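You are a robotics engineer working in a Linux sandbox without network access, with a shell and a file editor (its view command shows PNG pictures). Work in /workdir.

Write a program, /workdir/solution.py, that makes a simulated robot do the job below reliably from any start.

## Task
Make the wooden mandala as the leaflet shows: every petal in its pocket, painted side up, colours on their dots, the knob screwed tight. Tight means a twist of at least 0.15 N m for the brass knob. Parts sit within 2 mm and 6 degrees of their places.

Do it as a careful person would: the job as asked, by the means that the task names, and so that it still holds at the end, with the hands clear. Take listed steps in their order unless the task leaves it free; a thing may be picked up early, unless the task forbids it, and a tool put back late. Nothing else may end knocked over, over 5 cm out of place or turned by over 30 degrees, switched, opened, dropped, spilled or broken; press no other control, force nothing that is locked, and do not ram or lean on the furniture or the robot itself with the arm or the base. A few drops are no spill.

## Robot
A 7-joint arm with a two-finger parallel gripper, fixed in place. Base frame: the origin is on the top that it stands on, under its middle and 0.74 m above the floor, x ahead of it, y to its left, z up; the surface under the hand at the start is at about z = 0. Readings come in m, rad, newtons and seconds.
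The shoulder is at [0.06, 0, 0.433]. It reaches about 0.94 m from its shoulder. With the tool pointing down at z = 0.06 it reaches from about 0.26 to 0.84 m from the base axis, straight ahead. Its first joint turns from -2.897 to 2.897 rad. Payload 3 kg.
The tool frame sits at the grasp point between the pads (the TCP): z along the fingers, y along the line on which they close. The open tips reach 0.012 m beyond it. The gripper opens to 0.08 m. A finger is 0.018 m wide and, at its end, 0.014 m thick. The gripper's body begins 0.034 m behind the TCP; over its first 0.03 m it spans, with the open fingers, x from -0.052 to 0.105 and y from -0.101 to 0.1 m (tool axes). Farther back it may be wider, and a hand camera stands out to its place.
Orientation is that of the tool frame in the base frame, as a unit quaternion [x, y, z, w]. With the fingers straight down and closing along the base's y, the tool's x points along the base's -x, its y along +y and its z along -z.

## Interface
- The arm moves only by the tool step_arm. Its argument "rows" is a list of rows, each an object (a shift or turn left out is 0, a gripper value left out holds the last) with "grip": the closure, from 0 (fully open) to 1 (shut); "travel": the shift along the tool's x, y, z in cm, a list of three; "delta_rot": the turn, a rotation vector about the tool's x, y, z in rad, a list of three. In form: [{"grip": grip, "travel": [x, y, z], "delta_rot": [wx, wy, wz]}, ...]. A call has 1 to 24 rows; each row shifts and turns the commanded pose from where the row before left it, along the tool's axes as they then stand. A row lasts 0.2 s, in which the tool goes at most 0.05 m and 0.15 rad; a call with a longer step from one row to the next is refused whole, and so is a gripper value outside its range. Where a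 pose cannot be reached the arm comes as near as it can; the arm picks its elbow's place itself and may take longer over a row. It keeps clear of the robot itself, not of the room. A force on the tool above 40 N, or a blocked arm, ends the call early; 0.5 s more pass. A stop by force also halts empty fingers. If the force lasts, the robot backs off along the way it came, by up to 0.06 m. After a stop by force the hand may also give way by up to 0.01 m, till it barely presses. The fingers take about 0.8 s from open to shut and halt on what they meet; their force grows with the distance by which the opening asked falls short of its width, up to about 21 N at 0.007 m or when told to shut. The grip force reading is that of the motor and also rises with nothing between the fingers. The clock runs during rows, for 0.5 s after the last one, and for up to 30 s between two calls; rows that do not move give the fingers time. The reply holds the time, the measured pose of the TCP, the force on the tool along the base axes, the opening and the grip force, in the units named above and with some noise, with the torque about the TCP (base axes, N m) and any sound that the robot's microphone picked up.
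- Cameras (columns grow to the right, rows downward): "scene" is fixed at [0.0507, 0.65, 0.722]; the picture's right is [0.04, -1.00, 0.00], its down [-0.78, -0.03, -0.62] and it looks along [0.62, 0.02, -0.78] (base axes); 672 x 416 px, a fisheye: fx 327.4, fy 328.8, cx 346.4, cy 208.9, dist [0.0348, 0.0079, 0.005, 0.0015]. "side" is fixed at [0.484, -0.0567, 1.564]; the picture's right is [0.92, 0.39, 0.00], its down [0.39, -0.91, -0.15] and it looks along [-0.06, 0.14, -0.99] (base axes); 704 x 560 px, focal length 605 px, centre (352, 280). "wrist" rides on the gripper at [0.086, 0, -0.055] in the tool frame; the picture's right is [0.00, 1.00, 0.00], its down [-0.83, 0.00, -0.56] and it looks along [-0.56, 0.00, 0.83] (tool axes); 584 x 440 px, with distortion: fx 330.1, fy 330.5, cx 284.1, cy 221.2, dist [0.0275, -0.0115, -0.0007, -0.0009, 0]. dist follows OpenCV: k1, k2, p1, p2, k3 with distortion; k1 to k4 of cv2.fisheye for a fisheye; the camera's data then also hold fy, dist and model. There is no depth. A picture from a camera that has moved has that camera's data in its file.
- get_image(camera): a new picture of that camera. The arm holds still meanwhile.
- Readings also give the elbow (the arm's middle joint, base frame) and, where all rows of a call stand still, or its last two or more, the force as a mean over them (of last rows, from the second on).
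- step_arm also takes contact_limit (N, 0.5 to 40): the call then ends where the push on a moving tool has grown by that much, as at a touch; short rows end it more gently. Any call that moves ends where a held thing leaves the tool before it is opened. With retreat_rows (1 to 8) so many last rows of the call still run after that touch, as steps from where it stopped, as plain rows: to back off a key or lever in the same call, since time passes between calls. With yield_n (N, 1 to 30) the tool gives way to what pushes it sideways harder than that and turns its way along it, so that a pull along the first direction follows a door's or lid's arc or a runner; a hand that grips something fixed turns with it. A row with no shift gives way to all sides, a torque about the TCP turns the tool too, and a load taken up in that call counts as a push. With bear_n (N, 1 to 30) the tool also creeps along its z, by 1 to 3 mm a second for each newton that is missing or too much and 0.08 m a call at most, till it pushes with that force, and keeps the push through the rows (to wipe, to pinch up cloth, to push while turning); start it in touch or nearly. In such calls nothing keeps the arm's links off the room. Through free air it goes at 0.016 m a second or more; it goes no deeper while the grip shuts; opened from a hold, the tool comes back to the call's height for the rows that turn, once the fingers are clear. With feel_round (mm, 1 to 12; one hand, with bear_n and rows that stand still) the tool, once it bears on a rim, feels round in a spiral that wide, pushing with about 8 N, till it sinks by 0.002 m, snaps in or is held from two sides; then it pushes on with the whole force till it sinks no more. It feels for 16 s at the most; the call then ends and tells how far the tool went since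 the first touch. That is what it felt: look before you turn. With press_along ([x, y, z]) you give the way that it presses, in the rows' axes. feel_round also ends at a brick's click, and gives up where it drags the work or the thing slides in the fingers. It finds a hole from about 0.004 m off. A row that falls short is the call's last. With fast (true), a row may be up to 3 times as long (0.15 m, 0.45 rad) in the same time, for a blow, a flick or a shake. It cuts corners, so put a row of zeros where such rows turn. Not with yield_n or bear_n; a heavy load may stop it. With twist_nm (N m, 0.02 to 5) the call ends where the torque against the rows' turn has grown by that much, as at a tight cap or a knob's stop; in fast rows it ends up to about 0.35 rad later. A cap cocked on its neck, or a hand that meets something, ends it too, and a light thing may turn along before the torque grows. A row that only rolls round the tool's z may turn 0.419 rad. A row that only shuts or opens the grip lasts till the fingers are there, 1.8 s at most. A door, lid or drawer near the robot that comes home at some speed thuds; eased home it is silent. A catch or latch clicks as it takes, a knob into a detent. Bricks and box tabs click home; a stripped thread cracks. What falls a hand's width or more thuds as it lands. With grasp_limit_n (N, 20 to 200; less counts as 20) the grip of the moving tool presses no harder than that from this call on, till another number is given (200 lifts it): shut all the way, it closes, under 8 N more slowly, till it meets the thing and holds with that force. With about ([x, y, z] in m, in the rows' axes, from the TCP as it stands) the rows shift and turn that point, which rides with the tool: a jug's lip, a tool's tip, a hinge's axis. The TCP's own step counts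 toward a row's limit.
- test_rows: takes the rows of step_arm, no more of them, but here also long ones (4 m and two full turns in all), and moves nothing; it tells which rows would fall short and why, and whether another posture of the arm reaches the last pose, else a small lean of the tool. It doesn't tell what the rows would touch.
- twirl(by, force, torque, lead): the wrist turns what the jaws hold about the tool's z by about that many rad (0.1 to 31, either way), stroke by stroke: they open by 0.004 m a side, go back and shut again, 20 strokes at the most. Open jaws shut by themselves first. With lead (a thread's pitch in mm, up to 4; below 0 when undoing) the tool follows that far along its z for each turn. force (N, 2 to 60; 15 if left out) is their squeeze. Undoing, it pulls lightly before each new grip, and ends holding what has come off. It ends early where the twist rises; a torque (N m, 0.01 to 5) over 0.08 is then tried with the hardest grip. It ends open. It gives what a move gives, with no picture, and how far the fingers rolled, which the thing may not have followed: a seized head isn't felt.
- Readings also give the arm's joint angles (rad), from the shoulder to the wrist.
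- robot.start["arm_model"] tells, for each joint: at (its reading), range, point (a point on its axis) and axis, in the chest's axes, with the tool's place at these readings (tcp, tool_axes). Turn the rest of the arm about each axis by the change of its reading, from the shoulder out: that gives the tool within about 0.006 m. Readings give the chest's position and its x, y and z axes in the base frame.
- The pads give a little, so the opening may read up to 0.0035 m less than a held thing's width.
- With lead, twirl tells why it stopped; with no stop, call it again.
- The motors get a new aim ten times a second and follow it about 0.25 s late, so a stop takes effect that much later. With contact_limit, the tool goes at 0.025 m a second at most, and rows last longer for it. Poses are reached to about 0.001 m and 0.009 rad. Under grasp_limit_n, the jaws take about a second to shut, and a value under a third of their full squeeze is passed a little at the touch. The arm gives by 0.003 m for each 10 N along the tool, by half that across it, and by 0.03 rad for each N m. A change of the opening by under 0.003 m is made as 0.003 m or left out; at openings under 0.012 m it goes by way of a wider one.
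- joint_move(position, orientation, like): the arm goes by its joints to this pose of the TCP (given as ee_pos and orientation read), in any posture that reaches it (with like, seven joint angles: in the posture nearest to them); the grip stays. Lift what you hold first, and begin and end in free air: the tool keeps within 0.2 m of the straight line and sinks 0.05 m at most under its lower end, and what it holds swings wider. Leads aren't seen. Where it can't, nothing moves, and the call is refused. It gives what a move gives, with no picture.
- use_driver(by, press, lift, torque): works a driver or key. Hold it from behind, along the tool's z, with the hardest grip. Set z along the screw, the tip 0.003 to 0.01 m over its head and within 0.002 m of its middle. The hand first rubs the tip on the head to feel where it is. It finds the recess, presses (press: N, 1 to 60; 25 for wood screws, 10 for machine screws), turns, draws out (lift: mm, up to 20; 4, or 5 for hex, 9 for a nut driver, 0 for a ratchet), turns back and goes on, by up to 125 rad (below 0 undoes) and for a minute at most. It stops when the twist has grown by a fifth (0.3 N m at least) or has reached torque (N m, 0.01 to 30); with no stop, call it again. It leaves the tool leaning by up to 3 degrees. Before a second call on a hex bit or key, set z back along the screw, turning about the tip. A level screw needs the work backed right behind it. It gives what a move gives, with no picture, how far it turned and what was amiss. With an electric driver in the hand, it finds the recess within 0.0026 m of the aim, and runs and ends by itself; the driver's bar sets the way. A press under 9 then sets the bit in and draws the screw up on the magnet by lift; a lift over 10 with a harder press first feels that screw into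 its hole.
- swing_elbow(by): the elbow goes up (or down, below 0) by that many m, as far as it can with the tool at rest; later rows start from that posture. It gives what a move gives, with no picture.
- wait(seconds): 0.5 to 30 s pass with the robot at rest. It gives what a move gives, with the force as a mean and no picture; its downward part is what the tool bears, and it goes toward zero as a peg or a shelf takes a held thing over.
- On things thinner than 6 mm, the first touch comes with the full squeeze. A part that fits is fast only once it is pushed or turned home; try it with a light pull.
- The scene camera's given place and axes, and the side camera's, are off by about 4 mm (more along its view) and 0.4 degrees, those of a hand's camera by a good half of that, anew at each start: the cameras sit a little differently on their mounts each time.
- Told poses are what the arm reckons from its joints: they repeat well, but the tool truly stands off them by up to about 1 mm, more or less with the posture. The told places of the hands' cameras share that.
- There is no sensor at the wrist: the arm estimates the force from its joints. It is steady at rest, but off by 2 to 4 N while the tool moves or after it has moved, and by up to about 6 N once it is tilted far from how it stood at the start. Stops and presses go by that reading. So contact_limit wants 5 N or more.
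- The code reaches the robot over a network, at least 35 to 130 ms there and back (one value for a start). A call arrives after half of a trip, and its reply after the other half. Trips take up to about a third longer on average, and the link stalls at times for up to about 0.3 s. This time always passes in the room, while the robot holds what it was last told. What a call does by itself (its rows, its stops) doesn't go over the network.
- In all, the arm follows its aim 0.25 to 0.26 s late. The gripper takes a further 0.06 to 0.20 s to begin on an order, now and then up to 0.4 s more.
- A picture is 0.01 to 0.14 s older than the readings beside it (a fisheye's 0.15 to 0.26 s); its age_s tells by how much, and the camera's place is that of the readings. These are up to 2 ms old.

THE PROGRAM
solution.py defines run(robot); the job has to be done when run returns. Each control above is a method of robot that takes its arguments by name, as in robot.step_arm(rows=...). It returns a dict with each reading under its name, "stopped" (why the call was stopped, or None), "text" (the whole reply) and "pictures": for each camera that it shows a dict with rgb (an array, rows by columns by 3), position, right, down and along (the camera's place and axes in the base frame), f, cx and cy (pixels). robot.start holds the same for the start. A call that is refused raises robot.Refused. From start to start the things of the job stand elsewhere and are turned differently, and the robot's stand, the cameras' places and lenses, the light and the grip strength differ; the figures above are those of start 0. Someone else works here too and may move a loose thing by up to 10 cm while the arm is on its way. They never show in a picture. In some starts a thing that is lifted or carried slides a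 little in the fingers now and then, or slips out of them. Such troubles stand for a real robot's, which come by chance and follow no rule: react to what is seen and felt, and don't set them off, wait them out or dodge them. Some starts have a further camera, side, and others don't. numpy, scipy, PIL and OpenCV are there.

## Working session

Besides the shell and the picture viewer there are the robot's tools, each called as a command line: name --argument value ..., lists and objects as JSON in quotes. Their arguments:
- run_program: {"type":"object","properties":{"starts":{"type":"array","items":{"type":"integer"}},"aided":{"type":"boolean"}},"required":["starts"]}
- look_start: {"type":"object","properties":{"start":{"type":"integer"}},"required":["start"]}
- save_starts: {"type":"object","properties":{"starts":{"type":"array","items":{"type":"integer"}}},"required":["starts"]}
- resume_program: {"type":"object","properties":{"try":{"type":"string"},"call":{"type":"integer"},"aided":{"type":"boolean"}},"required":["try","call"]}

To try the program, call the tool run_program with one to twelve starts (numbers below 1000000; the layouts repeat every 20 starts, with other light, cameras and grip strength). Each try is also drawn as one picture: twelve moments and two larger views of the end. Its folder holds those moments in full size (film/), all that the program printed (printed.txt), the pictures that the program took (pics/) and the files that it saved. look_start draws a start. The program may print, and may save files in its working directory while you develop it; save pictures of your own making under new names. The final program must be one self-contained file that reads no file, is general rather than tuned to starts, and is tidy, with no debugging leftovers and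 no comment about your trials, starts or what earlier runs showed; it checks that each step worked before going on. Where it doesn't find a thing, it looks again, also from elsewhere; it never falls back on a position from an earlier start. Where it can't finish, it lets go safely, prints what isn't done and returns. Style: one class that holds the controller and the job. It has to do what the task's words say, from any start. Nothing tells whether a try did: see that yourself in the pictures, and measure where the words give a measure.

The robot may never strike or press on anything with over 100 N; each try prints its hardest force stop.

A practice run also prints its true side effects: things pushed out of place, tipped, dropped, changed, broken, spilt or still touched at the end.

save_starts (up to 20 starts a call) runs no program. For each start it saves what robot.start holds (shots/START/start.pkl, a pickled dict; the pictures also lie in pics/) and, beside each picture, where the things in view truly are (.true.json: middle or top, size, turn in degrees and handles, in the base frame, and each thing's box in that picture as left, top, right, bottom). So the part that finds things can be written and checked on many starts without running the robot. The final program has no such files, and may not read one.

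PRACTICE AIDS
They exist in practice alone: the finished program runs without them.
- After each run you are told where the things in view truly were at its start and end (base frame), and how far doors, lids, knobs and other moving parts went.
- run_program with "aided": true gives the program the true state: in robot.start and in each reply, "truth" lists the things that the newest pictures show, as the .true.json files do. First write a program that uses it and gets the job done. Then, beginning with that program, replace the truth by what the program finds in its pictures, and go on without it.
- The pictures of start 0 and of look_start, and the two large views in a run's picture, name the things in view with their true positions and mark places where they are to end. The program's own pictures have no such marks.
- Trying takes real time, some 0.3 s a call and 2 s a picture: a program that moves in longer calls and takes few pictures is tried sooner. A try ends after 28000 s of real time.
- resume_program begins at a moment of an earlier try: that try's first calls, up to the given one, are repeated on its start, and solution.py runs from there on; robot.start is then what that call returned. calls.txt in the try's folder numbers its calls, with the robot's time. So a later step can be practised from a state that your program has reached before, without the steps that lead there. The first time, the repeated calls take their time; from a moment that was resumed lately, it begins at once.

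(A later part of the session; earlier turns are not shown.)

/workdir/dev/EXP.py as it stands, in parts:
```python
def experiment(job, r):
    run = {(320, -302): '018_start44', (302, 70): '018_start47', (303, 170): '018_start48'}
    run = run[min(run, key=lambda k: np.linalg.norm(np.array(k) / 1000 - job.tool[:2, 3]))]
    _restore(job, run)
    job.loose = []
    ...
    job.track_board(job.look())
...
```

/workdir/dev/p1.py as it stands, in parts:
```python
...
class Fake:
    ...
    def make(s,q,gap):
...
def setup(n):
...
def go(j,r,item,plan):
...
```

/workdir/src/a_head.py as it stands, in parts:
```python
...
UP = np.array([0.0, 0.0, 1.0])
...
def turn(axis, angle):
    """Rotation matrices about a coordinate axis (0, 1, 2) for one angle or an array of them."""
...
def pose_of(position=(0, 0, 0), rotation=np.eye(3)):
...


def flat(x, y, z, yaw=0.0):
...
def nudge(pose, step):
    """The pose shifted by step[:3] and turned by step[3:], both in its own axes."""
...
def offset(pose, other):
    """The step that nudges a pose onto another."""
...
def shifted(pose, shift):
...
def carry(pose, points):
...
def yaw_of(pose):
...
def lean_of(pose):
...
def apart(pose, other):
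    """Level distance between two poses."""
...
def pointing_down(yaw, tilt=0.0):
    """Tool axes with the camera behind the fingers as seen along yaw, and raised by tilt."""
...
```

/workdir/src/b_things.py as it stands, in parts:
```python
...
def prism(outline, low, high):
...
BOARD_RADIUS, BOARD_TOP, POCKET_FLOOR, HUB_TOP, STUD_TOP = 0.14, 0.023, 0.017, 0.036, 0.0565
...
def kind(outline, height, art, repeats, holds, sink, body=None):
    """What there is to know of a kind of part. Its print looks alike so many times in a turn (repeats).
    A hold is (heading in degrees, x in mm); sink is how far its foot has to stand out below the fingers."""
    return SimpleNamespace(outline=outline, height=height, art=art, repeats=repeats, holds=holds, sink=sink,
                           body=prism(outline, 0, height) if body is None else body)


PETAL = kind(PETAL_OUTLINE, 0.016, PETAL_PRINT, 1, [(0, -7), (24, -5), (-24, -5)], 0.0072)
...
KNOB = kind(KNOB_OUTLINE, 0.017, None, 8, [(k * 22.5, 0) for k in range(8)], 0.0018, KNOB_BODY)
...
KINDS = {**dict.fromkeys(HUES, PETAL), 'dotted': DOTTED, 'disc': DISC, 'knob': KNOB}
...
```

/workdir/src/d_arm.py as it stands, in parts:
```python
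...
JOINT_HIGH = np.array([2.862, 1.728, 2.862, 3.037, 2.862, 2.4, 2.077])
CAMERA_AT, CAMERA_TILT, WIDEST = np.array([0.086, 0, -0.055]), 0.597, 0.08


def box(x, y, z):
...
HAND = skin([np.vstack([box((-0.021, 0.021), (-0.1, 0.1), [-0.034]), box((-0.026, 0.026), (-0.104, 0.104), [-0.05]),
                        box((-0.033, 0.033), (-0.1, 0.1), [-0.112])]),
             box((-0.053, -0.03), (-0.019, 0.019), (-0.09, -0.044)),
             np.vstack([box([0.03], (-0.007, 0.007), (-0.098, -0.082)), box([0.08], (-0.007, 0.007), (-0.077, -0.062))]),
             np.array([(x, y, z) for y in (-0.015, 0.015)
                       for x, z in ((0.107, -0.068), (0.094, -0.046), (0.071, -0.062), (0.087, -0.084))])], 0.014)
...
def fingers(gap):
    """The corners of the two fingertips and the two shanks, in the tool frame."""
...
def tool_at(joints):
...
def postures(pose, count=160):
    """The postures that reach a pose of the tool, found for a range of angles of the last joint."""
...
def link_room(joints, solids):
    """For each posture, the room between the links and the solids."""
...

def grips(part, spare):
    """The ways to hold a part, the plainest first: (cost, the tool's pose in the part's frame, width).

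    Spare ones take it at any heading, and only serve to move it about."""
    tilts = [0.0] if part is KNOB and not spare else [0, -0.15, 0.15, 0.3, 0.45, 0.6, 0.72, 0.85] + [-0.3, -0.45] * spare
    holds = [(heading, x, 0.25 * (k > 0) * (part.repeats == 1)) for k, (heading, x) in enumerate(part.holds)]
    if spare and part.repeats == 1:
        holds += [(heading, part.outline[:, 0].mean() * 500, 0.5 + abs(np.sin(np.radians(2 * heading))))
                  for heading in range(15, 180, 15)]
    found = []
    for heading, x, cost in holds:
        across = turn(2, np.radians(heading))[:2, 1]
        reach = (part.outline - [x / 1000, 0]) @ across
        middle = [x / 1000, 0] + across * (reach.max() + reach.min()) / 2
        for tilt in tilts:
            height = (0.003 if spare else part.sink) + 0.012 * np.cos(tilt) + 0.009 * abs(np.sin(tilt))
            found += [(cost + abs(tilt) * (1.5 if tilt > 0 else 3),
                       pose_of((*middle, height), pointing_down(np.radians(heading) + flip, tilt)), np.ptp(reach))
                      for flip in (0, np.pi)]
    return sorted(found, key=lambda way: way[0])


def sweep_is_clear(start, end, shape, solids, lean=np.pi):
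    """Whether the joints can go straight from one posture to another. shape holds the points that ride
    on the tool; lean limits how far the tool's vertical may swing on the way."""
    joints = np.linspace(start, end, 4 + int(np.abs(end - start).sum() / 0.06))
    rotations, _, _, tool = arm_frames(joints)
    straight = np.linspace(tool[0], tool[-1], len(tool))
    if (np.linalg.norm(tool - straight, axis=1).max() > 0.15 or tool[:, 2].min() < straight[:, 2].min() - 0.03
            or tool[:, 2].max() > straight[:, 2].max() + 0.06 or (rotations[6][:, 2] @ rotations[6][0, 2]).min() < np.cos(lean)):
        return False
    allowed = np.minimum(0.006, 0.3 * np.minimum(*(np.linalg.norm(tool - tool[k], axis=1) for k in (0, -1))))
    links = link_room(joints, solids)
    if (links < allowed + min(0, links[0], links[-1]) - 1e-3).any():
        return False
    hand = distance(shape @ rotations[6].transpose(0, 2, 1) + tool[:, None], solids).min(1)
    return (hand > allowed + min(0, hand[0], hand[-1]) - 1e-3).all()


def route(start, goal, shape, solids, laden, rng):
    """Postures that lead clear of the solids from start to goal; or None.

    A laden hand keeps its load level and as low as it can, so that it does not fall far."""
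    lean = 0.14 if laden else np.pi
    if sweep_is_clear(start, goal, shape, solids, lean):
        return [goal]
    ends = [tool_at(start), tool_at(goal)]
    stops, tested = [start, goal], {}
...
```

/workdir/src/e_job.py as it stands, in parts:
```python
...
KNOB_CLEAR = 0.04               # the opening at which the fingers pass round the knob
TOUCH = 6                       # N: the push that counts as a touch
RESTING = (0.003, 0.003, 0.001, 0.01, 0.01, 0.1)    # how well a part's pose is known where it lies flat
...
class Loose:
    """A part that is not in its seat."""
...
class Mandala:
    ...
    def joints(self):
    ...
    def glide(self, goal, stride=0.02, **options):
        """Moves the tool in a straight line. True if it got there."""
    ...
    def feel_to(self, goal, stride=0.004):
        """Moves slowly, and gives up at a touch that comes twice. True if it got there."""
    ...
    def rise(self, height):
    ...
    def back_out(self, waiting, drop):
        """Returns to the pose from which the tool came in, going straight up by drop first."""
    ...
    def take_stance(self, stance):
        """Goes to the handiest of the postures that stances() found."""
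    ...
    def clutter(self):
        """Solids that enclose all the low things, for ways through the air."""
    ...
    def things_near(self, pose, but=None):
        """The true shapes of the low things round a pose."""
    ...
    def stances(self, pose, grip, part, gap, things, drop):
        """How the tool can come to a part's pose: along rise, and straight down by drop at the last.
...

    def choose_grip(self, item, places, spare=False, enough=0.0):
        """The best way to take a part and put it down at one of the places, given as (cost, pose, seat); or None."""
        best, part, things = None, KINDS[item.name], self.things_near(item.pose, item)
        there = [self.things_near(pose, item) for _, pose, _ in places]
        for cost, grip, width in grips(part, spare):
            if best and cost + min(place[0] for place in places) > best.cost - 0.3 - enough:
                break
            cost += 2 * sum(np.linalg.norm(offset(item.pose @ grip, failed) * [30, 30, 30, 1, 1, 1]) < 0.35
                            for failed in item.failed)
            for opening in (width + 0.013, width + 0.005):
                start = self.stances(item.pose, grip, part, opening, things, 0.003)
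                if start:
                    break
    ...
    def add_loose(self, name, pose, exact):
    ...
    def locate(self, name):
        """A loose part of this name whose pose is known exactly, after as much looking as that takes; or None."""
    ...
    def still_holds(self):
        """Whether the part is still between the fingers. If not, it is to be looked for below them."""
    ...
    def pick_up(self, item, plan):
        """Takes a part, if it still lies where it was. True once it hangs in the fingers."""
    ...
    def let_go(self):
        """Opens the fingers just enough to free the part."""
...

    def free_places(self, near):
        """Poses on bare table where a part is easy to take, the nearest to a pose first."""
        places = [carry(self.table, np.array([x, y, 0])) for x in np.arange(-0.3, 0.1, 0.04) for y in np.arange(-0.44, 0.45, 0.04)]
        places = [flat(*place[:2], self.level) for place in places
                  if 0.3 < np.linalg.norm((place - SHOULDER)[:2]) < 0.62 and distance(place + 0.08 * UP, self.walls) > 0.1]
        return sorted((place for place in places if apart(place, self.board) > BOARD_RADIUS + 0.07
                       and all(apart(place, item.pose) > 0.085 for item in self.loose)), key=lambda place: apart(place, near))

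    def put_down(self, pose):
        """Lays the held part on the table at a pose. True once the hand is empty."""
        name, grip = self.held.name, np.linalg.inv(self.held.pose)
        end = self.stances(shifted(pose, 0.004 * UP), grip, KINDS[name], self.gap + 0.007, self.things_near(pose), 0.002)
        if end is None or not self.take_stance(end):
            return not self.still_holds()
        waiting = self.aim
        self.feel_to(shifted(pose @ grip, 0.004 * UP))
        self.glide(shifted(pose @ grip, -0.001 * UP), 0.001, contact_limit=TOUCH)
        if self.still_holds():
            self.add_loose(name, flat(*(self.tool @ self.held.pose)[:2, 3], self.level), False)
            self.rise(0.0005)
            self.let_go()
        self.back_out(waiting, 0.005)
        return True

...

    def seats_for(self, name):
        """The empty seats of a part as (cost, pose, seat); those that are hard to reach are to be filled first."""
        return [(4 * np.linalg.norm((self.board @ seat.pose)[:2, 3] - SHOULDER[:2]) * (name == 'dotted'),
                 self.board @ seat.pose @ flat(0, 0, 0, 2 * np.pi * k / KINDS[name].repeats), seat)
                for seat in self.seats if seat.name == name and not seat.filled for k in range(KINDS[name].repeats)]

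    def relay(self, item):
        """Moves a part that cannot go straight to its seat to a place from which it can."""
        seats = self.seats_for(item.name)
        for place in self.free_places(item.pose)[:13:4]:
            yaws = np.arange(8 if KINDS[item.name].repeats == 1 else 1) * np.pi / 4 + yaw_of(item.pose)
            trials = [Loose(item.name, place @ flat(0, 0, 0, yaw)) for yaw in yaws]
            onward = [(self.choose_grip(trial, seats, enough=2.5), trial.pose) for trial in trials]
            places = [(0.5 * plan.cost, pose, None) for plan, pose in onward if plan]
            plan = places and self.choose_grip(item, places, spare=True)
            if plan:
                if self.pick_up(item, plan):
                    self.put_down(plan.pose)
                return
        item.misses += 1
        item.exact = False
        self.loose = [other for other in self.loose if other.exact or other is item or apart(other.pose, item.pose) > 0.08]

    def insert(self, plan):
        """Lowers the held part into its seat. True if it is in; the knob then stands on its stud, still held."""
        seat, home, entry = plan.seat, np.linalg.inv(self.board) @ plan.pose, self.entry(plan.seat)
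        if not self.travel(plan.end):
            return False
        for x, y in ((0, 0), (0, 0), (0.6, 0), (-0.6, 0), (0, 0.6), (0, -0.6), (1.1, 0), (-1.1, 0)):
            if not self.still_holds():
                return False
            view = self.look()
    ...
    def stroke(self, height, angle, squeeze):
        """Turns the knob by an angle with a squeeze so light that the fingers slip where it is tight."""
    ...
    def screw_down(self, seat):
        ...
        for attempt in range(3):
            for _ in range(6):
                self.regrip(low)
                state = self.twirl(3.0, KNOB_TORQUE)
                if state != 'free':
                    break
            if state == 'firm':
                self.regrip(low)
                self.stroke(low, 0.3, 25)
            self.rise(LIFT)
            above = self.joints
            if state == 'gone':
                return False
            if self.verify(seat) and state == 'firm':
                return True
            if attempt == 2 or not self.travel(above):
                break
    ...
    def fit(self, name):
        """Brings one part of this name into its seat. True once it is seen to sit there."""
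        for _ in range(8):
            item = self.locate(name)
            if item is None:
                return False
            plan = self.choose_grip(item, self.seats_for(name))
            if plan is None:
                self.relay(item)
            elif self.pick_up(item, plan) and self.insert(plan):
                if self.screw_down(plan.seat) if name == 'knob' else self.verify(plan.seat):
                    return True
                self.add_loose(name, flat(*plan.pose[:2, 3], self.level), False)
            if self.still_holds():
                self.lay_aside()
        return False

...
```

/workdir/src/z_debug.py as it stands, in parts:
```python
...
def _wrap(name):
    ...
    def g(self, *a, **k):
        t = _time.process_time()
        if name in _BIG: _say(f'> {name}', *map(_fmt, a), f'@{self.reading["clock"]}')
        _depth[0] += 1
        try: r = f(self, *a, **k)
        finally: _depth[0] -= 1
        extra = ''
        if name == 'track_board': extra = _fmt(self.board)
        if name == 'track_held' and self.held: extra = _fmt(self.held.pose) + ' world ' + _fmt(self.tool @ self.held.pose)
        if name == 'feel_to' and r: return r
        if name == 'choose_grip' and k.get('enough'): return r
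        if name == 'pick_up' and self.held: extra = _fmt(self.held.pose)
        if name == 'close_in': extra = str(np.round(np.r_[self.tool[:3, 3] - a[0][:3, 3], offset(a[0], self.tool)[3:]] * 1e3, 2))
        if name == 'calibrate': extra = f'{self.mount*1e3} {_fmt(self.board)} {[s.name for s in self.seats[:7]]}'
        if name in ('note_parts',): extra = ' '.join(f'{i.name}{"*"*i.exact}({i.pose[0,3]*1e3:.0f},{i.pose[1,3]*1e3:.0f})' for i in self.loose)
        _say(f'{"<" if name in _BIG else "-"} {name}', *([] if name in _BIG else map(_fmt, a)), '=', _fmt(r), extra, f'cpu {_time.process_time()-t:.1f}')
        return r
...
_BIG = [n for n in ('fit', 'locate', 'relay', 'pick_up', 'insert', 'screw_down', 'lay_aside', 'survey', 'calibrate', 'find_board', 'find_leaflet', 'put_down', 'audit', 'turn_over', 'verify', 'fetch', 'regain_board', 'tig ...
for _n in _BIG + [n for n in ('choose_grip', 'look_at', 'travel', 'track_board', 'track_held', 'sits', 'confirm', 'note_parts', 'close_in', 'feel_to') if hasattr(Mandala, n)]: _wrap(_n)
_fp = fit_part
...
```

```bash
cd /workdir && grep -hv "pic \|shut\|track_board" runs/023_start47/trace.txt runs/024_start44/trace.txt | sed 's/  */ /g; s/F \[.*gap//; s/.mean force: [^]]*\].,//' | cut -c1-150
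```

```text
[('green petal', [0.211, 0.027, 0.025], -154.0, 0), ('brass knob', [0.302, 0.07, 0.064], 116.0, 0)]
> screw_down {name=knob pose=<0.0 0.0 48.0 y0.0 l0.0> filled=False} @646.6
 call 65 twirl [0.3021, 0.0711, 0.0693]  0.0421 0.1 None [ 'fingers rolled: 3.002', 'strokes: 2']
 call 68 twirl [0.3017, 0.0708, 0.0626]  0.0416 0.1 the twist at the wrist rose to the torque asked for [ 'fingers rolled: 0.384', 'strokes: 2', 'stop
 [('green petal', [0.211, 0.028, 0.025], -155.0, 0), ('brass knob', [0.302, 0.071, 0.057], 108.0, 0)]
 > verify {name=knob pose=<0.0 0.0 48.0 y0.0 l0.0> filled=False} @890.4
 fit knob 0.92 <302.1 70.5 48.6 y-25.7 l0.0> [-0. -0. 0.5 -0. -0. -0. ]
 - sits {name=knob pose=<0.0 0.0 48.0 y0.0 l0.0> filled=True} view = True cpu 0.0
 < verify = True cpu 0.1
< screw_down = True cpu 1.0
[('green petal', [0.211, 0.028, 0.025], -155.0, 0), ('brass knob', [0.302, 0.071, 0.057], 108.0, 0)]
 call 79 twirl [0.3014, 0.0707, 0.0624]  0.0413 0.0 the twist at the wrist rose to the torque asked for [ 'fingers rolled: 0.035', 'strokes: 2', 'stop
0.2 [('green petal', [0.211, 0.028, 0.025], -155.0, 0), ('brass knob', [0.302, 0.071, 0.057], 113.0, 0)]
 call 81 twirl [0.3013, 0.0708, 0.0623]  0.0413 0.1 the twist at the wrist rose to the torque asked for [ 'fingers rolled: 0.035', 'strokes: 2', 'stop
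0.24 [('green petal', [0.211, 0.028, 0.025], -155.0, 0), ('brass knob', [0.302, 0.071, 0.057], 107.0, 0)]
 call 83 twirl [0.3017, 0.0706, 0.0621]  0.0413 0.0 the twist at the wrist rose to the torque asked for [ 'fingers rolled: 0.017', 'strokes: 2', 'stop
0.28 [('green petal', [0.211, 0.028, 0.025], -155.0, 0), ('brass knob', [0.302, 0.071, 0.057], 100.0, 0)]
 call 85 twirl [0.3014, 0.0709, 0.062]  0.0414 0.0 the twist at the wrist rose to the torque asked for [ 'fingers rolled: 0.017', 'strokes: 2', 'stopp
0.32 [('green petal', [0.211, 0.028, 0.025], -155.0, 0), ('brass knob', [0.302, 0.071, 0.057], 99.0, 0)]
 call 87 twirl [0.3017, 0.0708, 0.0619]  0.0414 0.0 the twist at the wrist rose to the torque asked for [ 'fingers rolled: 0.017', 'strokes: 2', 'stop
0.36 [('green petal', [0.212, 0.028, 0.025], -154.0, 0), ('brass knob', [0.302, 0.071, 0.057], 99.0, 0)]
[('green petal', [0.276, -0.211, 0.025], 116.0, 0), ('brass knob', [0.32, -0.302, 0.064], 72.0, 0)]
> screw_down {name=knob pose=<0.0 0.0 48.0 y0.0 l0.0> filled=False} @533.3
 call 65 twirl [0.3191, -0.3016, 0.0672]  0.0424 0.0 the twist at the wrist rose to the torque asked for [ 'fingers rolled: 2.443', 'strokes: 3', 'sto
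 [('green petal', [0.276, -0.211, 0.025], 116.0, 0), ('brass knob', [0.32, -0.301, 0.057], 65.0, 0)]
 > verify {name=knob pose=<0.0 0.0 48.0 y0.0 l0.0> filled=False} @765.5
 fit knob 0.88 <319.5 -302.0 47.8 y-12.8 l0.0> [-0. 0.1 0.5 -0. -0. -0. ]
 - sits {name=knob pose=<0.0 0.0 48.0 y0.0 l0.0> filled=True} view = True cpu 0.0
 < verify = True cpu 0.1
< screw_down = True cpu 1.0
[('green petal', [0.276, -0.211, 0.025], 116.0, 0), ('brass knob', [0.32, -0.301, 0.057], 59.0, 0)]
 call 76 twirl [0.319, -0.3016, 0.0622]  0.0416 0.1 the twist at the wrist rose to the torque asked for [ 'fingers rolled: 0.017', 'strokes: 2', 'stop
0.2 [('green petal', [0.276, -0.211, 0.025], 116.0, 0), ('brass knob', [0.32, -0.301, 0.057], 58.0, 0)]
 call 78 twirl [0.3187, -0.3017, 0.0621]  0.0416 0.1 the twist at the wrist rose to the torque asked for [ 'fingers rolled: 0.017', 'strokes: 2', 'sto
0.24 [('green petal', [0.276, -0.212, 0.025], 116.0, 0), ('brass knob', [0.319, -0.302, 0.057], 57.0, 0)]
 call 80 twirl [0.3186, -0.3014, 0.062]  0.0418 0.0 None [ 'fingers rolled: 0.506', 'strokes: 1']
0.28 [('green petal', [0.276, -0.212, 0.025], 116.0, 0), ('brass knob', [0.319, -0.302, 0.057], 57.0, 0)]
 call 82 twirl [0.3187, -0.302, 0.0619]  0.0414 0.0 None [ 'fingers rolled: 0.506', 'strokes: 2']
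0.32 [('green petal', [0.276, -0.212, 0.025], 116.0, 0), ('brass knob', [0.319, -0.302, 0.057], 57.0, 0)]
 call 84 twirl [0.3189, -0.3014, 0.0618]  0.0424 0.0 None [ 'fingers rolled: 0.506', 'strokes: 1']
0.36 [('green petal', [0.276, -0.212, 0.025], 116.0, 0), ('brass knob', [0.319, -0.302, 0.057], 57.0, 0)]
```

```bash
cd /workdir && python - <<'EOF'
p='src/b_things.py'; s=open(p).read()
s=s.replace('''    return SimpleNamespace(outline=outline, height=height, art=art, repeats=repeats, holds=holds, sink=sink,
                           body=prism(outline, 0, height) if body is None else body)
''','''    return SimpleNamespace(outline=outline, height=height, art=art, repeats=repeats, holds=holds, sink=sink,
                           body=prism(outline, 0, height) if body is None else body,
                           centre=np.array([-0.003 * (repeats == 1), 0, height * (0.5 if body is None else 0.38)]))
''')
open(p,'w').write(s)

p='src/d_arm.py'; s=open(p).read()
a=s.index("def grips(part, spare):"); b=s.index("def sweep_is_clear(")
s=s[:a]+'''def tip_depth(tilt):
    """How far the fingertips reach below the tool point."""
    return 0.012 * np.cos(tilt) + 0.009 * abs(np.sin(tilt))


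def tilt_cost(tilt):
    return abs(tilt) * (1.5 if tilt > 0 else 3)


def grips(part):
    """The ways to hold a part for seating it: (cost, the tool's pose in the part's frame, width)."""
    found = []
    for k, (heading, x) in enumerate(part.holds):
        across = turn(2, np.radians(heading))[:2, 1]
        reach = (part.outline - [x / 1000, 0]) @ across
        middle = [x / 1000, 0] + across * (reach.max() + reach.min()) / 2
        found += [(0.25 * (k > 0) * (part.repeats == 1) + tilt_cost(tilt),
                   pose_of((*middle, part.sink + tip_depth(tilt)), pointing_down(np.radians(heading) + flip, tilt)), np.ptp(reach))
                  for tilt in ([0.0] if part is KNOB else TILTS[2:]) for flip in (0, np.pi)]
    return found


def rough_grip(part, pose, heading, tilt, higher=0.0):
    """A hold across the middle of a part, however it lies: (the tool's pose in the part's frame, width)."""
    body, middle, axes = carry(pose, part.body), carry(pose, part.centre), pointing_down(heading, tilt)
    reach = (body - middle) @ axes[:, 1]
    middle += axes[:, 1] * (reach.max() + reach.min()) / 2
    middle[2] = max(middle[2], body[:, 2].min() + 0.0025 + tip_depth(tilt)) + higher
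    return np.linalg.inv(pose) @ pose_of(middle, axes), np.ptp(reach)


def rough_grips(part, pose):
    """Holds at all headings, which only serve to move a part about; listed as by grips()."""
    headings = np.radians(np.arange(180))
    widths = np.ptp(carry(pose, part.body) @ turn(2, headings)[:, :, 1].T, axis=0)
    return [(0.7 * min(1, 100 * (widths[k] - widths.min())) + abs(np.sin(2 * (headings[k] - headings[widths.argmin()])))
             * (np.ptp(widths) > 0.005) + tilt_cost(tilt) + 150 * higher, *rough_grip(part, pose, headings[k] + flip, tilt, higher))
            for k in (widths.argmin() + np.arange(0, 180, 15)) % 180 if widths[k] < WIDEST - 0.013
            for flip in (0, np.pi) for tilt in TILTS for higher in (0.0, 0.005)]


def grounded(part, pose, grip, level):
    """A held part's pose at the height where it, or else the fingertips, come down on the table."""
    tips = carry(pose @ grip, np.vstack(fingers(0.04)[:2]))[:, 2].min() - 0.002
    return shifted(pose, (level - min(carry(pose, part.body)[:, 2].min(), tips)) * UP)


def rolls(part, pose, level):
    """The ways to roll a tumbled part a quarter turn toward lying face up, by tilting the tool from one side
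    to the other: (cost, grip, width, the part's pose after the roll)."""
    away = np.arctan2(-pose[1, 2], -pose[0, 2])
    if lean_of(pose) < 2.3:
        headings = [away]
    elif part.repeats == 1:
        headings = yaw_of(pose) + np.array([-0.5, 0.5]) * np.pi
    else:
        headings = away + np.arange(0, 2, 0.25 if lean_of(pose) > 3 else 1) * np.pi
    found = []
    for heading in headings:
        for low, high in ((-0.5, 1.05), (-0.6, 0.95), (-0.7, 0.85), (-0.5, 0.95), (-0.6, 0.85), (-0.5, 0.85)):
            for yaw, first, last in ((heading, low, high), (heading + np.pi, high, low)):
                grip, width = rough_grip(part, pose, yaw, first)
                after = pose_of((pose @ grip)[:3, 3], pointing_down(yaw, last)) @ np.linalg.inv(grip)
                found.append((5 * (np.pi / 2 - high + low), grip, width, grounded(part, after, grip, level)))
    return sorted(found, key=lambda way: way[0])


'''+s[b:]
s=s.replace('''CAMERA_AT, CAMERA_TILT, WIDEST = np.array([0.086, 0, -0.055]), 0.597, 0.08
''','''CAMERA_AT, CAMERA_TILT, WIDEST = np.array([0.086, 0, -0.055]), 0.597, 0.08
TILTS = (-0.45, -0.3, -0.15, 0.0, 0.15, 0.3, 0.45, 0.6, 0.72, 0.85)
''')
open(p,'w').write(s)

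p='src/e_job.py'; s=open(p).read()
s=s.replace("self.stroke(low, 0.3, 25)","self.stroke(low, 0.45, 25)")
s=s.replace('''    def choose_grip(self, item, places, spare=False, enough=0.0):
        """The best way to take a part and put it down at one of the places, given as (cost, pose, seat); or None."""''','''    def choose_grip(self, item, ways, places, enough=0.0):
        """The best of the ways to take a part and put it down at one of the places, given as (cost, pose, seat); or None."""''')
s=s.replace("for cost, grip, width in grips(part, spare):","for cost, grip, width in sorted(ways, key=lambda way: way[0]):")
a=s.index("    def put_down(self, pose):"); b=s.index("    def seats_for(self, name):")
s=s[:a]+'''    def lower(self, pose):
        """Lowers the held part by feel onto the table, to a pose below the tool, and leaves it there."""
        waiting, tool = self.aim, pose @ np.linalg.inv(self.held.pose)
        self.feel_to(shifted(tool, 0.004 * UP))
        self.glide(shifted(tool, -0.001 * UP), 0.001, contact_limit=TOUCH)
        if self.still_holds():
            self.add_loose(self.held.name, self.tool @ self.held.pose, False)
            self.rise(0.0005)
            self.let_go()
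        self.back_out(waiting, 0.005)

    def put_down(self, pose):
        """Carries the held part to a pose on the table and lays it there. True once the hand is empty."""
        part, grip = KINDS[self.held.name], np.linalg.inv(self.held.pose)
        pose = grounded(part, pose, grip, self.level)
        end = self.stances(shifted(pose, 0.004 * UP), grip, part, self.gap + 0.007, self.things_near(pose), 0.002)
        if end is not None and self.take_stance(end) and self.still_holds():
            self.lower(pose)
        return not self.still_holds()

    def moved_to(self, part, pose, place, spin):
        """A part's pose on the table at a place: turned by spin, and levelled unless it has tumbled."""
        if lean_of(pose) < TUMBLED:
            return place @ flat(0, 0, 0, yaw_of(pose) + spin)
        turned = pose_of(place[:3, 3], turn(2, spin) @ pose[:3, :3])
        return shifted(turned, (self.level - carry(turned, part.body)[:, 2].min()) * UP)

    def lay_aside(self):
        """Frees the hand of what it holds, onto the nearest bare piece of table."""
        for place in self.free_places(self.tool)[:12]:
            for spin in (0, 1, -1):
                if not self.still_holds() or self.put_down(
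                        self.moved_to(KINDS[self.held.name], self.tool @ self.held.pose, place, spin)):
                    return

'''+s[b:]
a=s.index("    def relay(self, item):"); b=s.index("    def insert(self, plan):")
s=s[:a]+'''    def plan_roll(self, item):
        """A way to roll a tumbled part over where it lies; or None."""
        part, best = KINDS[item.name], None
        for cost, grip, width, after in rolls(part, item.pose, self.level):
            if best and cost > best.cost - 1.5:
                break
            plan = self.choose_grip(item, [(cost, grip, width)], [(0, after, None)])
            if (plan and (best is None or plan.cost < best.cost) and np.linalg.norm(plan.end - plan.start) < 2.6
                    and sweep_is_clear(plan.start, plan.end, HAND, self.walls + self.clutter())):
                best = plan
        return best

    def next_step(self, item, enough=0.0):
        """A way to take a part to its seat or, if it has tumbled, to roll it over; or None."""
        if lean_of(item.pose) < TUMBLED:
            return self.choose_grip(item, grips(KINDS[item.name]), self.seats_for(item.name), enough)
        return self.plan_roll(item)

    def relay(self, item):
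        """Moves a part from where its next step cannot be taken to a place where it can."""
        part, tumbled = KINDS[item.name], lean_of(item.pose) >= TUMBLED
        spots = self.free_places(item.pose, 0.14 if tumbled else 0.085)[:21:4] + self.free_places(item.pose)[2:21:6]
        for place in spots:
            poses = [self.moved_to(part, item.pose, place, k * np.pi / 4) for k in range(8 if tumbled or part.repeats == 1 else 1)]
            others, self.loose = self.loose, [other for other in self.loose if other is not item]
            onward = [(self.next_step(Loose(item.name, pose), 2.5), pose) for pose in poses]
            self.loose = others
            places = [(0.5 * plan.cost, shifted(pose, 0.002 * UP), None) for plan, pose in onward if plan]
            plan = places and self.choose_grip(item, rough_grips(part, item.pose), places)
            if plan:
                if self.pick_up(item, plan):
                    self.put_down(plan.pose)
                return
        item.misses += 1
        item.exact = False
        self.loose = [other for other in self.loose if other.exact or other is item or apart(other.pose, item.pose) > 0.08]

    def turn_over(self, item):
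        """Rolls a tumbled part a quarter turn toward lying face up, or brings it to where that can be done."""
        lean, low = lean_of(item.pose), carry(item.pose, KINDS[item.name].body)[:, 2].min()
        rests = low < self.level + 0.004 and (abs(lean - np.pi / 2) < 0.25 or lean > (2.3 if item.name == 'knob' else 2.95))
        plan = rests and self.plan_roll(item)
        if not plan:
            self.relay(item)
        elif self.pick_up(item, plan) and self.glide(shifted(plan.pose @ plan.grip, plan.fall)) and self.still_holds():
            self.lower(plan.pose)

'''+s[b:]
s=s.replace('''    def free_places(self, near):
        """Poses on bare table where a part is easy to take, the nearest to a pose first."""''','''    def free_places(self, near, room=0.085):
        """Poses on bare table where a part is easy to take, the nearest to a pose first."""''')
s=s.replace('''apart(place, self.board) > BOARD_RADIUS + 0.07
                       and all(apart(place, item.pose) > 0.085 for item in self.loose))''','''apart(place, self.board) > BOARD_RADIUS + room - 0.015
                       and all(apart(place, item.pose) > room for item in self.loose))''')
s=s.replace('''            plan = self.choose_grip(item, self.seats_for(name))
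            if plan is None:
                self.relay(item)
''','''            if lean_of(item.pose) >= TUMBLED:
                self.turn_over(item)
            elif (plan := self.next_step(item)) is None:
                self.relay(item)
''').replace('''        for _ in range(8):
            item = self.locate(name)''','''        for _ in range(14):
            item = self.locate(name)''')
s=s.replace('''TOUCH = 6  ''','''TUMBLED = 0.3                   # a part that leans more than this has to be set right first
TOUCH = 6  ''')
open(p,'w').write(s)
p='src/z_debug.py'; s=open(p).read()
s=s.replace("('choose_grip', 'look_at',","('next_step', 'plan_roll', 'look_at',").replace("if name == 'choose_grip' and k.get('enough'): return r","if name in ('next_step', 'plan_roll') and not any(a[0] is i for i in self.loose): return r")
open(p,'w').write(s)
EOF
cat dev/p1.py; python --version
```

```text
from lib import *
# offline planning check on all layouts, with true poses and a fake arm
LAY=pickle.load(open('layouts.pkl','rb')); NAME=lambda t:t['name'].split()[0 if 'petal' in t['name'] else 1]
class Fake:
    Refused=KeyError
    def __init__(s): s.start=s.make(np.array([0,0,0,2.2,0,.9,0.]),.08); s.moves=0
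    def make(s,q,gap):
        T=tool_at(q); s.q=q; s.gap=gap; return {'ee_pos':T[:3,3],'orientation':Rotation.from_matrix(T[:3,:3]).as_quat(),'joint angles':q,'finger_gap':gap,'stopped':None}
    def joint_move(s,position,orientation,like): s.moves+=1; s.top=max(getattr(s,'top',0),position[2]); return s.make(np.array(like),s.gap)
    def step_arm(s,rows,**k): return s.make(s.q,.08*(1-rows[0]['grip']) if 'grip' in rows[0] else s.gap)
def setup(n):
    r=Fake(); j=Mandala(r); B,L=LAY[n]; j.board=flat(*B[:2,3],0,yaw_of(L)-np.pi/7); j.table=pose=L
    fences = [((1, 0, 0), TABLE_BACK), ((0, 1, 0), TABLE_SIDE), ((0, -1, 0), TABLE_SIDE)]
    j.walls += [solid(carry(pose, SHEET))] + [np.array([np.r_[-pose[:3, :3] @ way, pose[:3, :3] @ way @ pose[:3, 3] + far]], np.float32) for way, far in fences]
    places=[(c,2*k+1,OUTER_SEAT,POCKET_FLOOR) for k,c in enumerate('red pink purple blue green yellow orange'.split())]+[('dotted',2*k,INNER_SEAT,POCKET_FLOOR) for k in range(7)]+[('disc',0,0,HUB_TOP),('knob',0,0,.048)]
    j.seats=[SimpleNamespace(name=name, pose=flat(0, 0, 0, k * np.pi / POCKETS) @ flat(radius, 0, z), filled=False) for name,k,radius,z in places]
    for t in truth(n): j.add_loose(NAME(t),flat(*t['centre'][:2],0,np.radians(t['yaw'])),True)
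    return r,j
def go(j,r,item,plan):
    j.set_gap(plan.opening); r.moves=0; ok1=j.travel(plan.start); m1=r.moves; r.moves=0; r.top=0
    j.held=SimpleNamespace(name=item.name,pose=np.linalg.inv(plan.grip),gap=plan.width); j.set_gap(plan.width); j.loose=[o for o in j.loose if o is not item]
    ok2=j.travel(plan.end); j.held=None
    return f'{np.pi-lean_of(plan.grip):.2f}'+('' if ok1 else ' NOWAY1')+('' if ok2 else ' NOWAY2')+(f' h{r.top:.2f}' if r.top>.14 else '')
if __name__=='__main__':
  for n in map(int,sys.argv[1:]):
    r,j=setup(n); out=[]; t0=time.time()
    for step in LEAFLET_STEPS:
        for name in step:
            item=min([i for i in j.loose if i.name==name],key=lambda i:apart(i.pose,j.tool))
            plan=j.choose_grip(item,j.seats_for(name)); s=name[:3]+' '
            if plan is None:
                res=[]; j.pick_up=lambda item,plan:res.append(plan); j.relay(item)
                if not res: out.append(s+f'IMPOSSIBLE{item.pose[:2,3]}'); j.loose=[o for o in j.loose if o is not item]; continue
                s+='RELAY '+go(j,r,item,res[0])+' > '; item=j.add_loose(name,res[0].pose,True); plan=j.choose_grip(item,j.seats_for(name))
            s+=go(j,r,item,plan); plan.seat.filled=True
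            if s[4:]!='0.00': out.append(s)
    print(n,f'{time.time()-t0:.0f}s',' | '.join(out),flush=True)
Python 3.13.15
```

```bash
cd /workdir/dev && sed -i 's/j.choose_grip(item,j.seats_for(name))/j.next_step(item)/g' p1.py && (python p1.py 2 5 6 8 11 & python p1.py 16 17 18 19; wait)
cat > p3.py <<'EOF'
from p1 import *
# offline check of turning over: each part in turn is tumbled where it lies
def tumble(name,pose,angle):
    part=KINDS[name]; p=pose@pose_of(part.centre)@pose_of((0,0,0),turn(0,angle))@pose_of(-part.centre)
    return shifted(p,-carry(p,part.body)[:,2].min()*UP)
for n in map(int,sys.argv[1:]):
  for k in (0,3,7,9,14,15):
    r,j=setup(n); item=j.loose[k]; item.pose=tumble(item.name,item.pose,np.pi); t0=time.time(); s=f'{n} {item.name}: '
    for step in range(5):
        if lean_of(item.pose)<TUMBLED: break
        plan=j.plan_roll(item)
        if plan is None:
            res=[]; j.pick_up=lambda item,plan:res.append(plan); j.relay(item)
            if not res: s+='IMPOSSIBLE'; break
            s+='RELAY '+go(j,r,item,res[0])+f' to {res[0].pose[:2,3]} > '; item=j.add_loose(item.name,shifted(res[0].pose,-.002*UP),True); continue
        r.make(plan.start,.08); j.reading=r.make(plan.end,.08)
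        s+=f'roll {np.degrees(lean_of(item.pose)):.0f}>{np.degrees(lean_of(plan.pose)):.0f} drop {carry(plan.pose,KINDS[item.name].body)[:,2].min()*1e3:.0f} dq {np.linalg.norm(plan.end-plan.start):.1f} c {plan.cost:.1f}; '
        l=lean_of(plan.pose); want=round(l/(np.pi/2))*np.pi/2; ax=np.cross(UP,plan.pose[:3,2]); ax/=np.linalg.norm(ax)
        p=pose_of(plan.pose[:3,3],Rotation.from_rotvec(ax*(want-l)).as_matrix()@plan.pose[:3,:3]); item.pose=shifted(p,-carry(p,KINDS[item.name].body)[:,2].min()*UP)
    print(s,f'{time.time()-t0:.0f}s',flush=True)
EOF
(python p3.py 13 2 & python p3.py 6 11; wait)
```

```text
2 34s gre 0.15 | ora 0.60 | pur RELAY 0.72 > 0.00 | blu 0.45 | dot 0.72 | dot 0.30 | dot RELAY 0.60 > 0.00 | dot 0.30 | dis 0.15 | kno RELAY 0.30 > 0.00
16 37s gre 0.15 | red 0.45 | pur RELAY 0.72 > 0.00 | dot 0.72 | dot 0.15
5 45s yel RELAY 0.85 > 0.00 | ora 0.30 | pur 0.72 | blu 0.15 | dot 0.72 | dis 0.30
17 49s pur 0.85 | dot RELAY 0.60 > 0.00 | dot 0.15 | dot 0.30 | dis 0.30
18 24s pur RELAY 0.72 > 0.15 | dot 0.30
6 49s gre 0.30 | ora 0.15 | blu RELAY 0.85 > 0.72 | dot 0.15 | dot 0.45 | dot 0.45
19 31s gre RELAY 0.15 > 0.00 | pur 0.85 | dot 0.72 | dot 0.30 | kno RELAY 0.15 > 0.00
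8 36s red 0.15 | blu 0.15 | dot 0.30 | dot RELAY 0.72 > 0.00 | dot 0.15
11 34s gre 0.15 | yel 0.45 | ora 0.15 | pur RELAY 0.72 > 0.00 | blu RELAY 0.00 > 0.00
13 red: IMPOSSIBLE 26s
6 red: IMPOSSIBLE 33s
13 green: IMPOSSIBLE 26s
6 green: IMPOSSIBLE 49s
13 dotted: IMPOSSIBLE 35s
13 dotted: IMPOSSIBLE 29s
6 dotted: IMPOSSIBLE 36s
6 dotted: IMPOSSIBLE 46s
13 disc: RELAY 3.14 to [0.004 0.521] > roll 180>103 drop 0 dq 2.2 c 2.4; IMPOSSIBLE 116s
Still running in the background as job /tmp/bash_jobs.1000/388cdf6e27d3 (pid 5353).
```

```bash
kill -- -$(cat /tmp/bash_jobs.1000/388cdf6e27d3/pid); cd /workdir/dev && cat > p4.py <<'EOF'
from p1 import *
def tumble(name,pose,angle):
    part=KINDS[name]; p=pose@pose_of(part.centre)@pose_of((0,0,0),turn(0,angle))@pose_of(-part.centre)
    return shifted(p,-carry(p,part.body)[:,2].min()*UP)
for name in ('red','dotted','disc','knob'):
  part=KINDS[name]
  for ang in (np.pi,np.pi/2):
    pose=tumble(name,flat(.45,0,0,np.pi/2),ang); out=[]
    for cost,grip,w,after in rolls(part,pose,0)[:]:
        a,b=pose@grip,after@grip
        if abs(a[0,1])>.01: continue
        out.append(f'{np.pi-lean_of(a):.2f}{"c" if a[2,0]<0 else ""}>{np.pi-lean_of(b):.2f}: {carry(a,HAND)[:,2].min()*1e3:.0f},{carry(b,HAND)[:,2].min()*1e3:.0f}')
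    print(name,round(ang,1),' | '.join(dict.fromkeys(out)))
EOF
python p4.py
```

```text
red 3.1 0.50c>1.05: 13,-3 | 1.05>0.50: -8,16 | 0.60c>0.95: 2,3 | 0.95>0.60: -1,6 | 0.70c>0.85: -8,10 | 0.85>0.70: 6,-4 | 0.50c>0.95: 13,5 | 0.95>0.50: -1,18 | 0.60c>0.85: 2,12 | 0.85>0.60: 6,7 | 0.50c>0.85: 13,13 | 0.85>0.50: 6,19
red 1.6 0.50c>1.05: 16,-8 | 1.05>0.50: -3,12 | 0.60c>0.95: 5,-1 | 0.95>0.60: 3,2 | 0.70c>0.85: -5,6 | 0.85>0.70: 10,-8 | 0.50c>0.95: 16,-1 | 0.95>0.50: 3,12 | 0.60c>0.85: 5,6 | 0.85>0.60: 10,2 | 0.50c>0.85: 16,6 | 0.85>0.50: 10,12
dotted 3.1 0.50c>1.05: 13,-8 | 1.05>0.50: -8,12 | 0.60c>0.95: 2,-1 | 0.95>0.60: -1,2 | 0.70c>0.85: -8,6 | 0.85>0.70: 6,-8 | 0.50c>0.95: 13,-1 | 0.95>0.50: -1,12 | 0.60c>0.85: 2,6 | 0.85>0.60: 6,2 | 0.50c>0.85: 13,6 | 0.85>0.50: 6,12
dotted 1.6 0.50c>1.05: 13,-8 | 1.05>0.50: -8,12 | 0.60c>0.95: 2,-1 | 0.95>0.60: -1,2 | 0.70c>0.85: -8,6 | 0.85>0.70: 6,-8 | 0.50c>0.95: 13,-1 | 0.95>0.50: -1,12 | 0.60c>0.85: 2,6 | 0.85>0.60: 6,2 | 0.50c>0.85: 13,6 | 0.85>0.50: 6,12
disc 3.1 0.50c>1.05: 13,6 | 1.05>0.50: -8,25 | 0.60c>0.95: 2,12 | 0.95>0.60: -1,14 | 0.70c>0.85: -8,19 | 0.85>0.70: 6,4 | 0.50c>0.95: 13,14 | 0.95>0.50: -1,26 | 0.60c>0.85: 2,20 | 0.85>0.60: 6,16 | 0.50c>0.85: 13,22 | 0.85>0.50: 6,28
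disc 1.6 0.50c>1.05: 25,-8 | 1.05>0.50: 5,12 | 0.60c>0.95: 14,-1 | 0.95>0.60: 12,2 | 0.70c>0.85: 4,6 | 0.85>0.70: 18,-8 | 0.50c>0.95: 25,-1 | 0.95>0.50: 12,12 | 0.60c>0.85: 14,6 | 0.85>0.60: 18,2 | 0.50c>0.85: 25,6 | 0.85>0.50: 18,12
knob 3.1 0.50c>1.05: 13,-8 | 1.05>0.50: -8,12 | 0.60c>0.95: 2,-1 | 0.95>0.60: -1,2 | 0.70c>0.85: -8,6 | 0.85>0.70: 6,-8 | 0.50c>0.95: 13,-1 | 0.95>0.50: -1,12 | 0.60c>0.85: 2,6 | 0.85>0.60: 6,2 | 0.50c>0.85: 13,6 | 0.85>0.50: 6,12
knob 1.6 0.50c>1.05: 13,-8 | 1.05>0.50: -8,12 | 0.60c>0.95: 2,-1 | 0.95>0.60: -1,2 | 0.70c>0.85: -8,6 | 0.85>0.70: 6,-8 | 0.50c>0.95: 13,-1 | 0.95>0.50: -1,12 | 0.60c>0.85: 2,6 | 0.85>0.60: 6,2 | 0.50c>0.85: 13,6 | 0.85>0.50: 6,12
```

```bash
cd /workdir/dev && cat > p4.py <<'EOF'
from p1 import *
def tumble(name,pose,angle):
    part=KINDS[name]; p=pose@pose_of(part.centre)@pose_of((0,0,0),turn(0,angle))@pose_of(-part.centre)
    return shifted(p,-carry(p,part.body)[:,2].min()*UP)
r,j=setup(13); j.walls=j.stand; j.loose=[]; j.board=flat(0,2,0); part=PETAL
for R in (.36,.45,.55,.65):
  for yaw in range(0,360,45):
    pose=tumble('red',flat(R,0,0,np.radians(yaw)),np.pi/2); out=[]
    for cost,grip,w,after in rolls(part,pose,0)[-2:]:
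        a=j.stances(pose,grip,part,w+.013,j.things_near(pose),.003); b=j.stances(after,grip,part,w+.007,j.things_near(pose),.002)
        s=f'{a and round(a.cost.min(),1)} {b and round(b.cost.min(),1)}'
        if a and b:
            d=np.linalg.norm(a.joints[:,None]-b.joints,axis=2); T=a.cost[:,None]+b.cost+.15*d; i,k=np.unravel_index(T.argmin(),T.shape)
            s+=f' dq {d[i,k]:.1f} min {d.min():.1f} {sweep_is_clear(a.joints[i],b.joints[k],HAND,j.walls+j.clutter())}'
        out.append(s)
    print(R,yaw,' | '.join(out))
EOF
python p4.py
```

```text
0.36 0 0.6 0.7 dq 2.5 min 1.7 False | 0.6 0.6 dq 2.3 min 1.7 False
0.36 45 0.3 0.9 dq 3.8 min 1.9 False | None 0.6
0.36 90 None None | None None
0.36 135 0.3 0.9 dq 4.2 min 1.9 False | None 0.6
0.36 180 0.6 0.7 dq 2.4 min 1.7 False | 0.6 0.6 dq 2.4 min 1.7 False
0.36 225 0.5 None | 0.8 0.4 dq 3.8 min 1.9 False
0.36 270 None None | None None
0.36 315 0.5 None | 0.8 0.4 dq 4.2 min 1.9 False
0.45 0 None None | None None
0.45 45 None None | None None
0.45 90 None None | None None
0.45 135 None None | None None
0.45 180 None None | None None
0.45 225 None None | None None
0.45 270 1.6 None | None None
0.45 315 None None | None None
0.55 0 None None | None None
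0.55 45 None None | None None
0.55 90 None None | None None
0.55 135 None None | None None
0.55 180 None None | None None
0.55 225 None None | None None
0.55 270 None None | None None
0.55 315 None None | None None
0.65 0 None None | None None
0.65 45 None None | None None
0.65 90 None None | None None
0.65 135 None None | None None
0.65 180 None None | None None
0.65 225 None None | None None
0.65 270 None None | None None
0.65 315 None None | None None
```

```bash
cd /workdir && python - <<'EOF'
p='src/d_arm.py'; s=open(p).read()
s=s.replace("((-0.5, 1.05), (-0.6, 0.95), (-0.7, 0.85), (-0.5, 0.95), (-0.6, 0.85), (-0.5, 0.85))","((-0.57, 1.05), (-0.57, 0.96), (-0.57, 0.87), (-0.5, 0.8))")
s=s.replace('''def route(start,''','''def can_follow(joints, goal, solids):
    """Whether the arm can take the tool straight on from a posture to a pose, smoothly and clear of the solids."""
    start = tool_at(joints)
    for share in np.linspace(0, 1, 9)[1:]:
        options = postures(nudge(start, share * offset(start, goal)))
        steps = np.linalg.norm(options - joints, axis=1)
        if not len(steps) or steps.min() > 0.5:
            return False
        joints = options[steps.argmin()]
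        if link_room(joints[None], solids)[0] < 0.004:
            return False
    return True


def route(start,''')
open(p,'w').write(s)
p='src/e_job.py'; s=open(p).read()
s=s.replace('''            if (plan and (best is None or plan.cost < best.cost) and np.linalg.norm(plan.end - plan.start) < 2.6
                    and sweep_is_clear(plan.start, plan.end, HAND, self.walls + self.clutter())):
''','''            if (plan and (best is None or plan.cost < best.cost)
                    and can_follow(plan.start, tool_at(plan.end), self.walls + self.clutter())):
''')
open(p,'w').write(s)
EOF
cd dev; sed -i 's/j.walls += /j.walls = j.walls + /' p1.py; sed -i 's/sweep_is_clear(a.joints\[i\],b.joints\[k\],HAND,/can_follow(a.joints[i],tool_at(b.joints[k]),/; s/\[-2:\]/[4:6]/' p4.py; python p4.py
```

```text
0.36 0 0.8 0.8 dq 2.5 min 1.9 False | 0.6 0.8 dq 2.5 min 1.9 False
0.36 45 0.5 1.0 dq 4.3 min 2.0 False | 0.5 0.9 dq 4.3 min 2.0 False
0.36 90 0.4 None | 0.4 None
0.36 135 0.5 1.0 dq 4.1 min 2.0 False | 0.5 0.9 dq 4.3 min 1.9 False
0.36 180 0.8 0.8 dq 2.5 min 1.9 False | 0.6 0.9 dq 2.6 min 1.9 False
0.36 225 0.8 0.6 dq 4.3 min 2.0 False | 0.8 0.6 dq 4.3 min 1.9 False
0.36 270 None 0.5 | None 0.5
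0.36 315 0.8 0.6 dq 4.3 min 1.9 False | 0.8 0.6 dq 4.1 min 2.0 False
0.45 0 0.6 0.7 dq 2.8 min 1.8 False | 0.6 0.8 dq 2.5 min 1.7 False
0.45 45 0.4 0.9 dq 4.0 min 1.9 False | 0.4 0.9 dq 4.5 min 1.9 False
0.45 90 0.3 None | 0.4 None
0.45 135 0.5 0.9 dq 4.3 min 1.9 False | 0.4 0.9 dq 4.0 min 1.9 False
0.45 180 0.7 0.7 dq 2.5 min 1.7 False | 0.6 0.7 dq 2.8 min 1.7 False
0.45 225 0.7 0.6 dq 4.5 min 1.9 False | 0.7 0.6 dq 4.0 min 1.8 False
0.45 270 None 0.5 | None 0.5
0.45 315 0.7 0.6 dq 3.9 min 1.9 False | 0.7 0.6 dq 4.3 min 1.8 False
0.55 0 0.5 0.7 dq 3.2 min 1.6 True | 0.6 0.9 dq 2.2 min 1.6 True
0.55 45 0.4 0.9 dq 3.7 min 1.8 True | 0.4 1.1 dq 2.3 min 1.9 True
0.55 90 0.3 None | 0.4 1.5 dq 3.5 min 2.2 False
0.55 135 0.6 0.8 dq 4.5 min 1.9 False | 0.4 0.8 dq 3.6 min 1.8 True
0.55 180 0.8 0.7 dq 2.3 min 1.6 True | 0.6 0.7 dq 3.2 min 1.6 True
0.55 225 1.0 0.6 dq 2.3 min 1.8 True | 0.7 0.6 dq 3.6 min 1.8 False
0.55 270 1.3 0.5 dq 3.5 min 2.2 False | None 0.5
0.55 315 0.7 0.6 dq 3.5 min 1.8 False | 0.7 0.7 dq 4.5 min 1.8 False
0.65 0 0.5 0.7 dq 2.7 min 1.5 True | 0.5 0.9 dq 2.0 min 1.5 True
0.65 45 0.4 0.8 dq 3.3 min 1.8 True | 0.4 0.8 dq 2.4 min 1.9 True
0.65 90 0.3 None | None 1.1
0.65 135 0.8 0.8 dq 4.8 min 1.8 True | 0.4 0.8 dq 2.4 min 1.9 True
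0.65 180 0.7 0.7 dq 2.0 min 1.5 True | 0.5 0.6 dq 2.7 min 1.5 True
0.65 225 0.7 0.6 dq 2.4 min 1.9 True | 0.7 0.5 dq 3.3 min 1.8 True
0.65 270 0.9 None | None 0.5
0.65 315 0.7 0.6 dq 2.4 min 1.9 True | 0.7 0.9 dq 4.8 min 1.8 False
```

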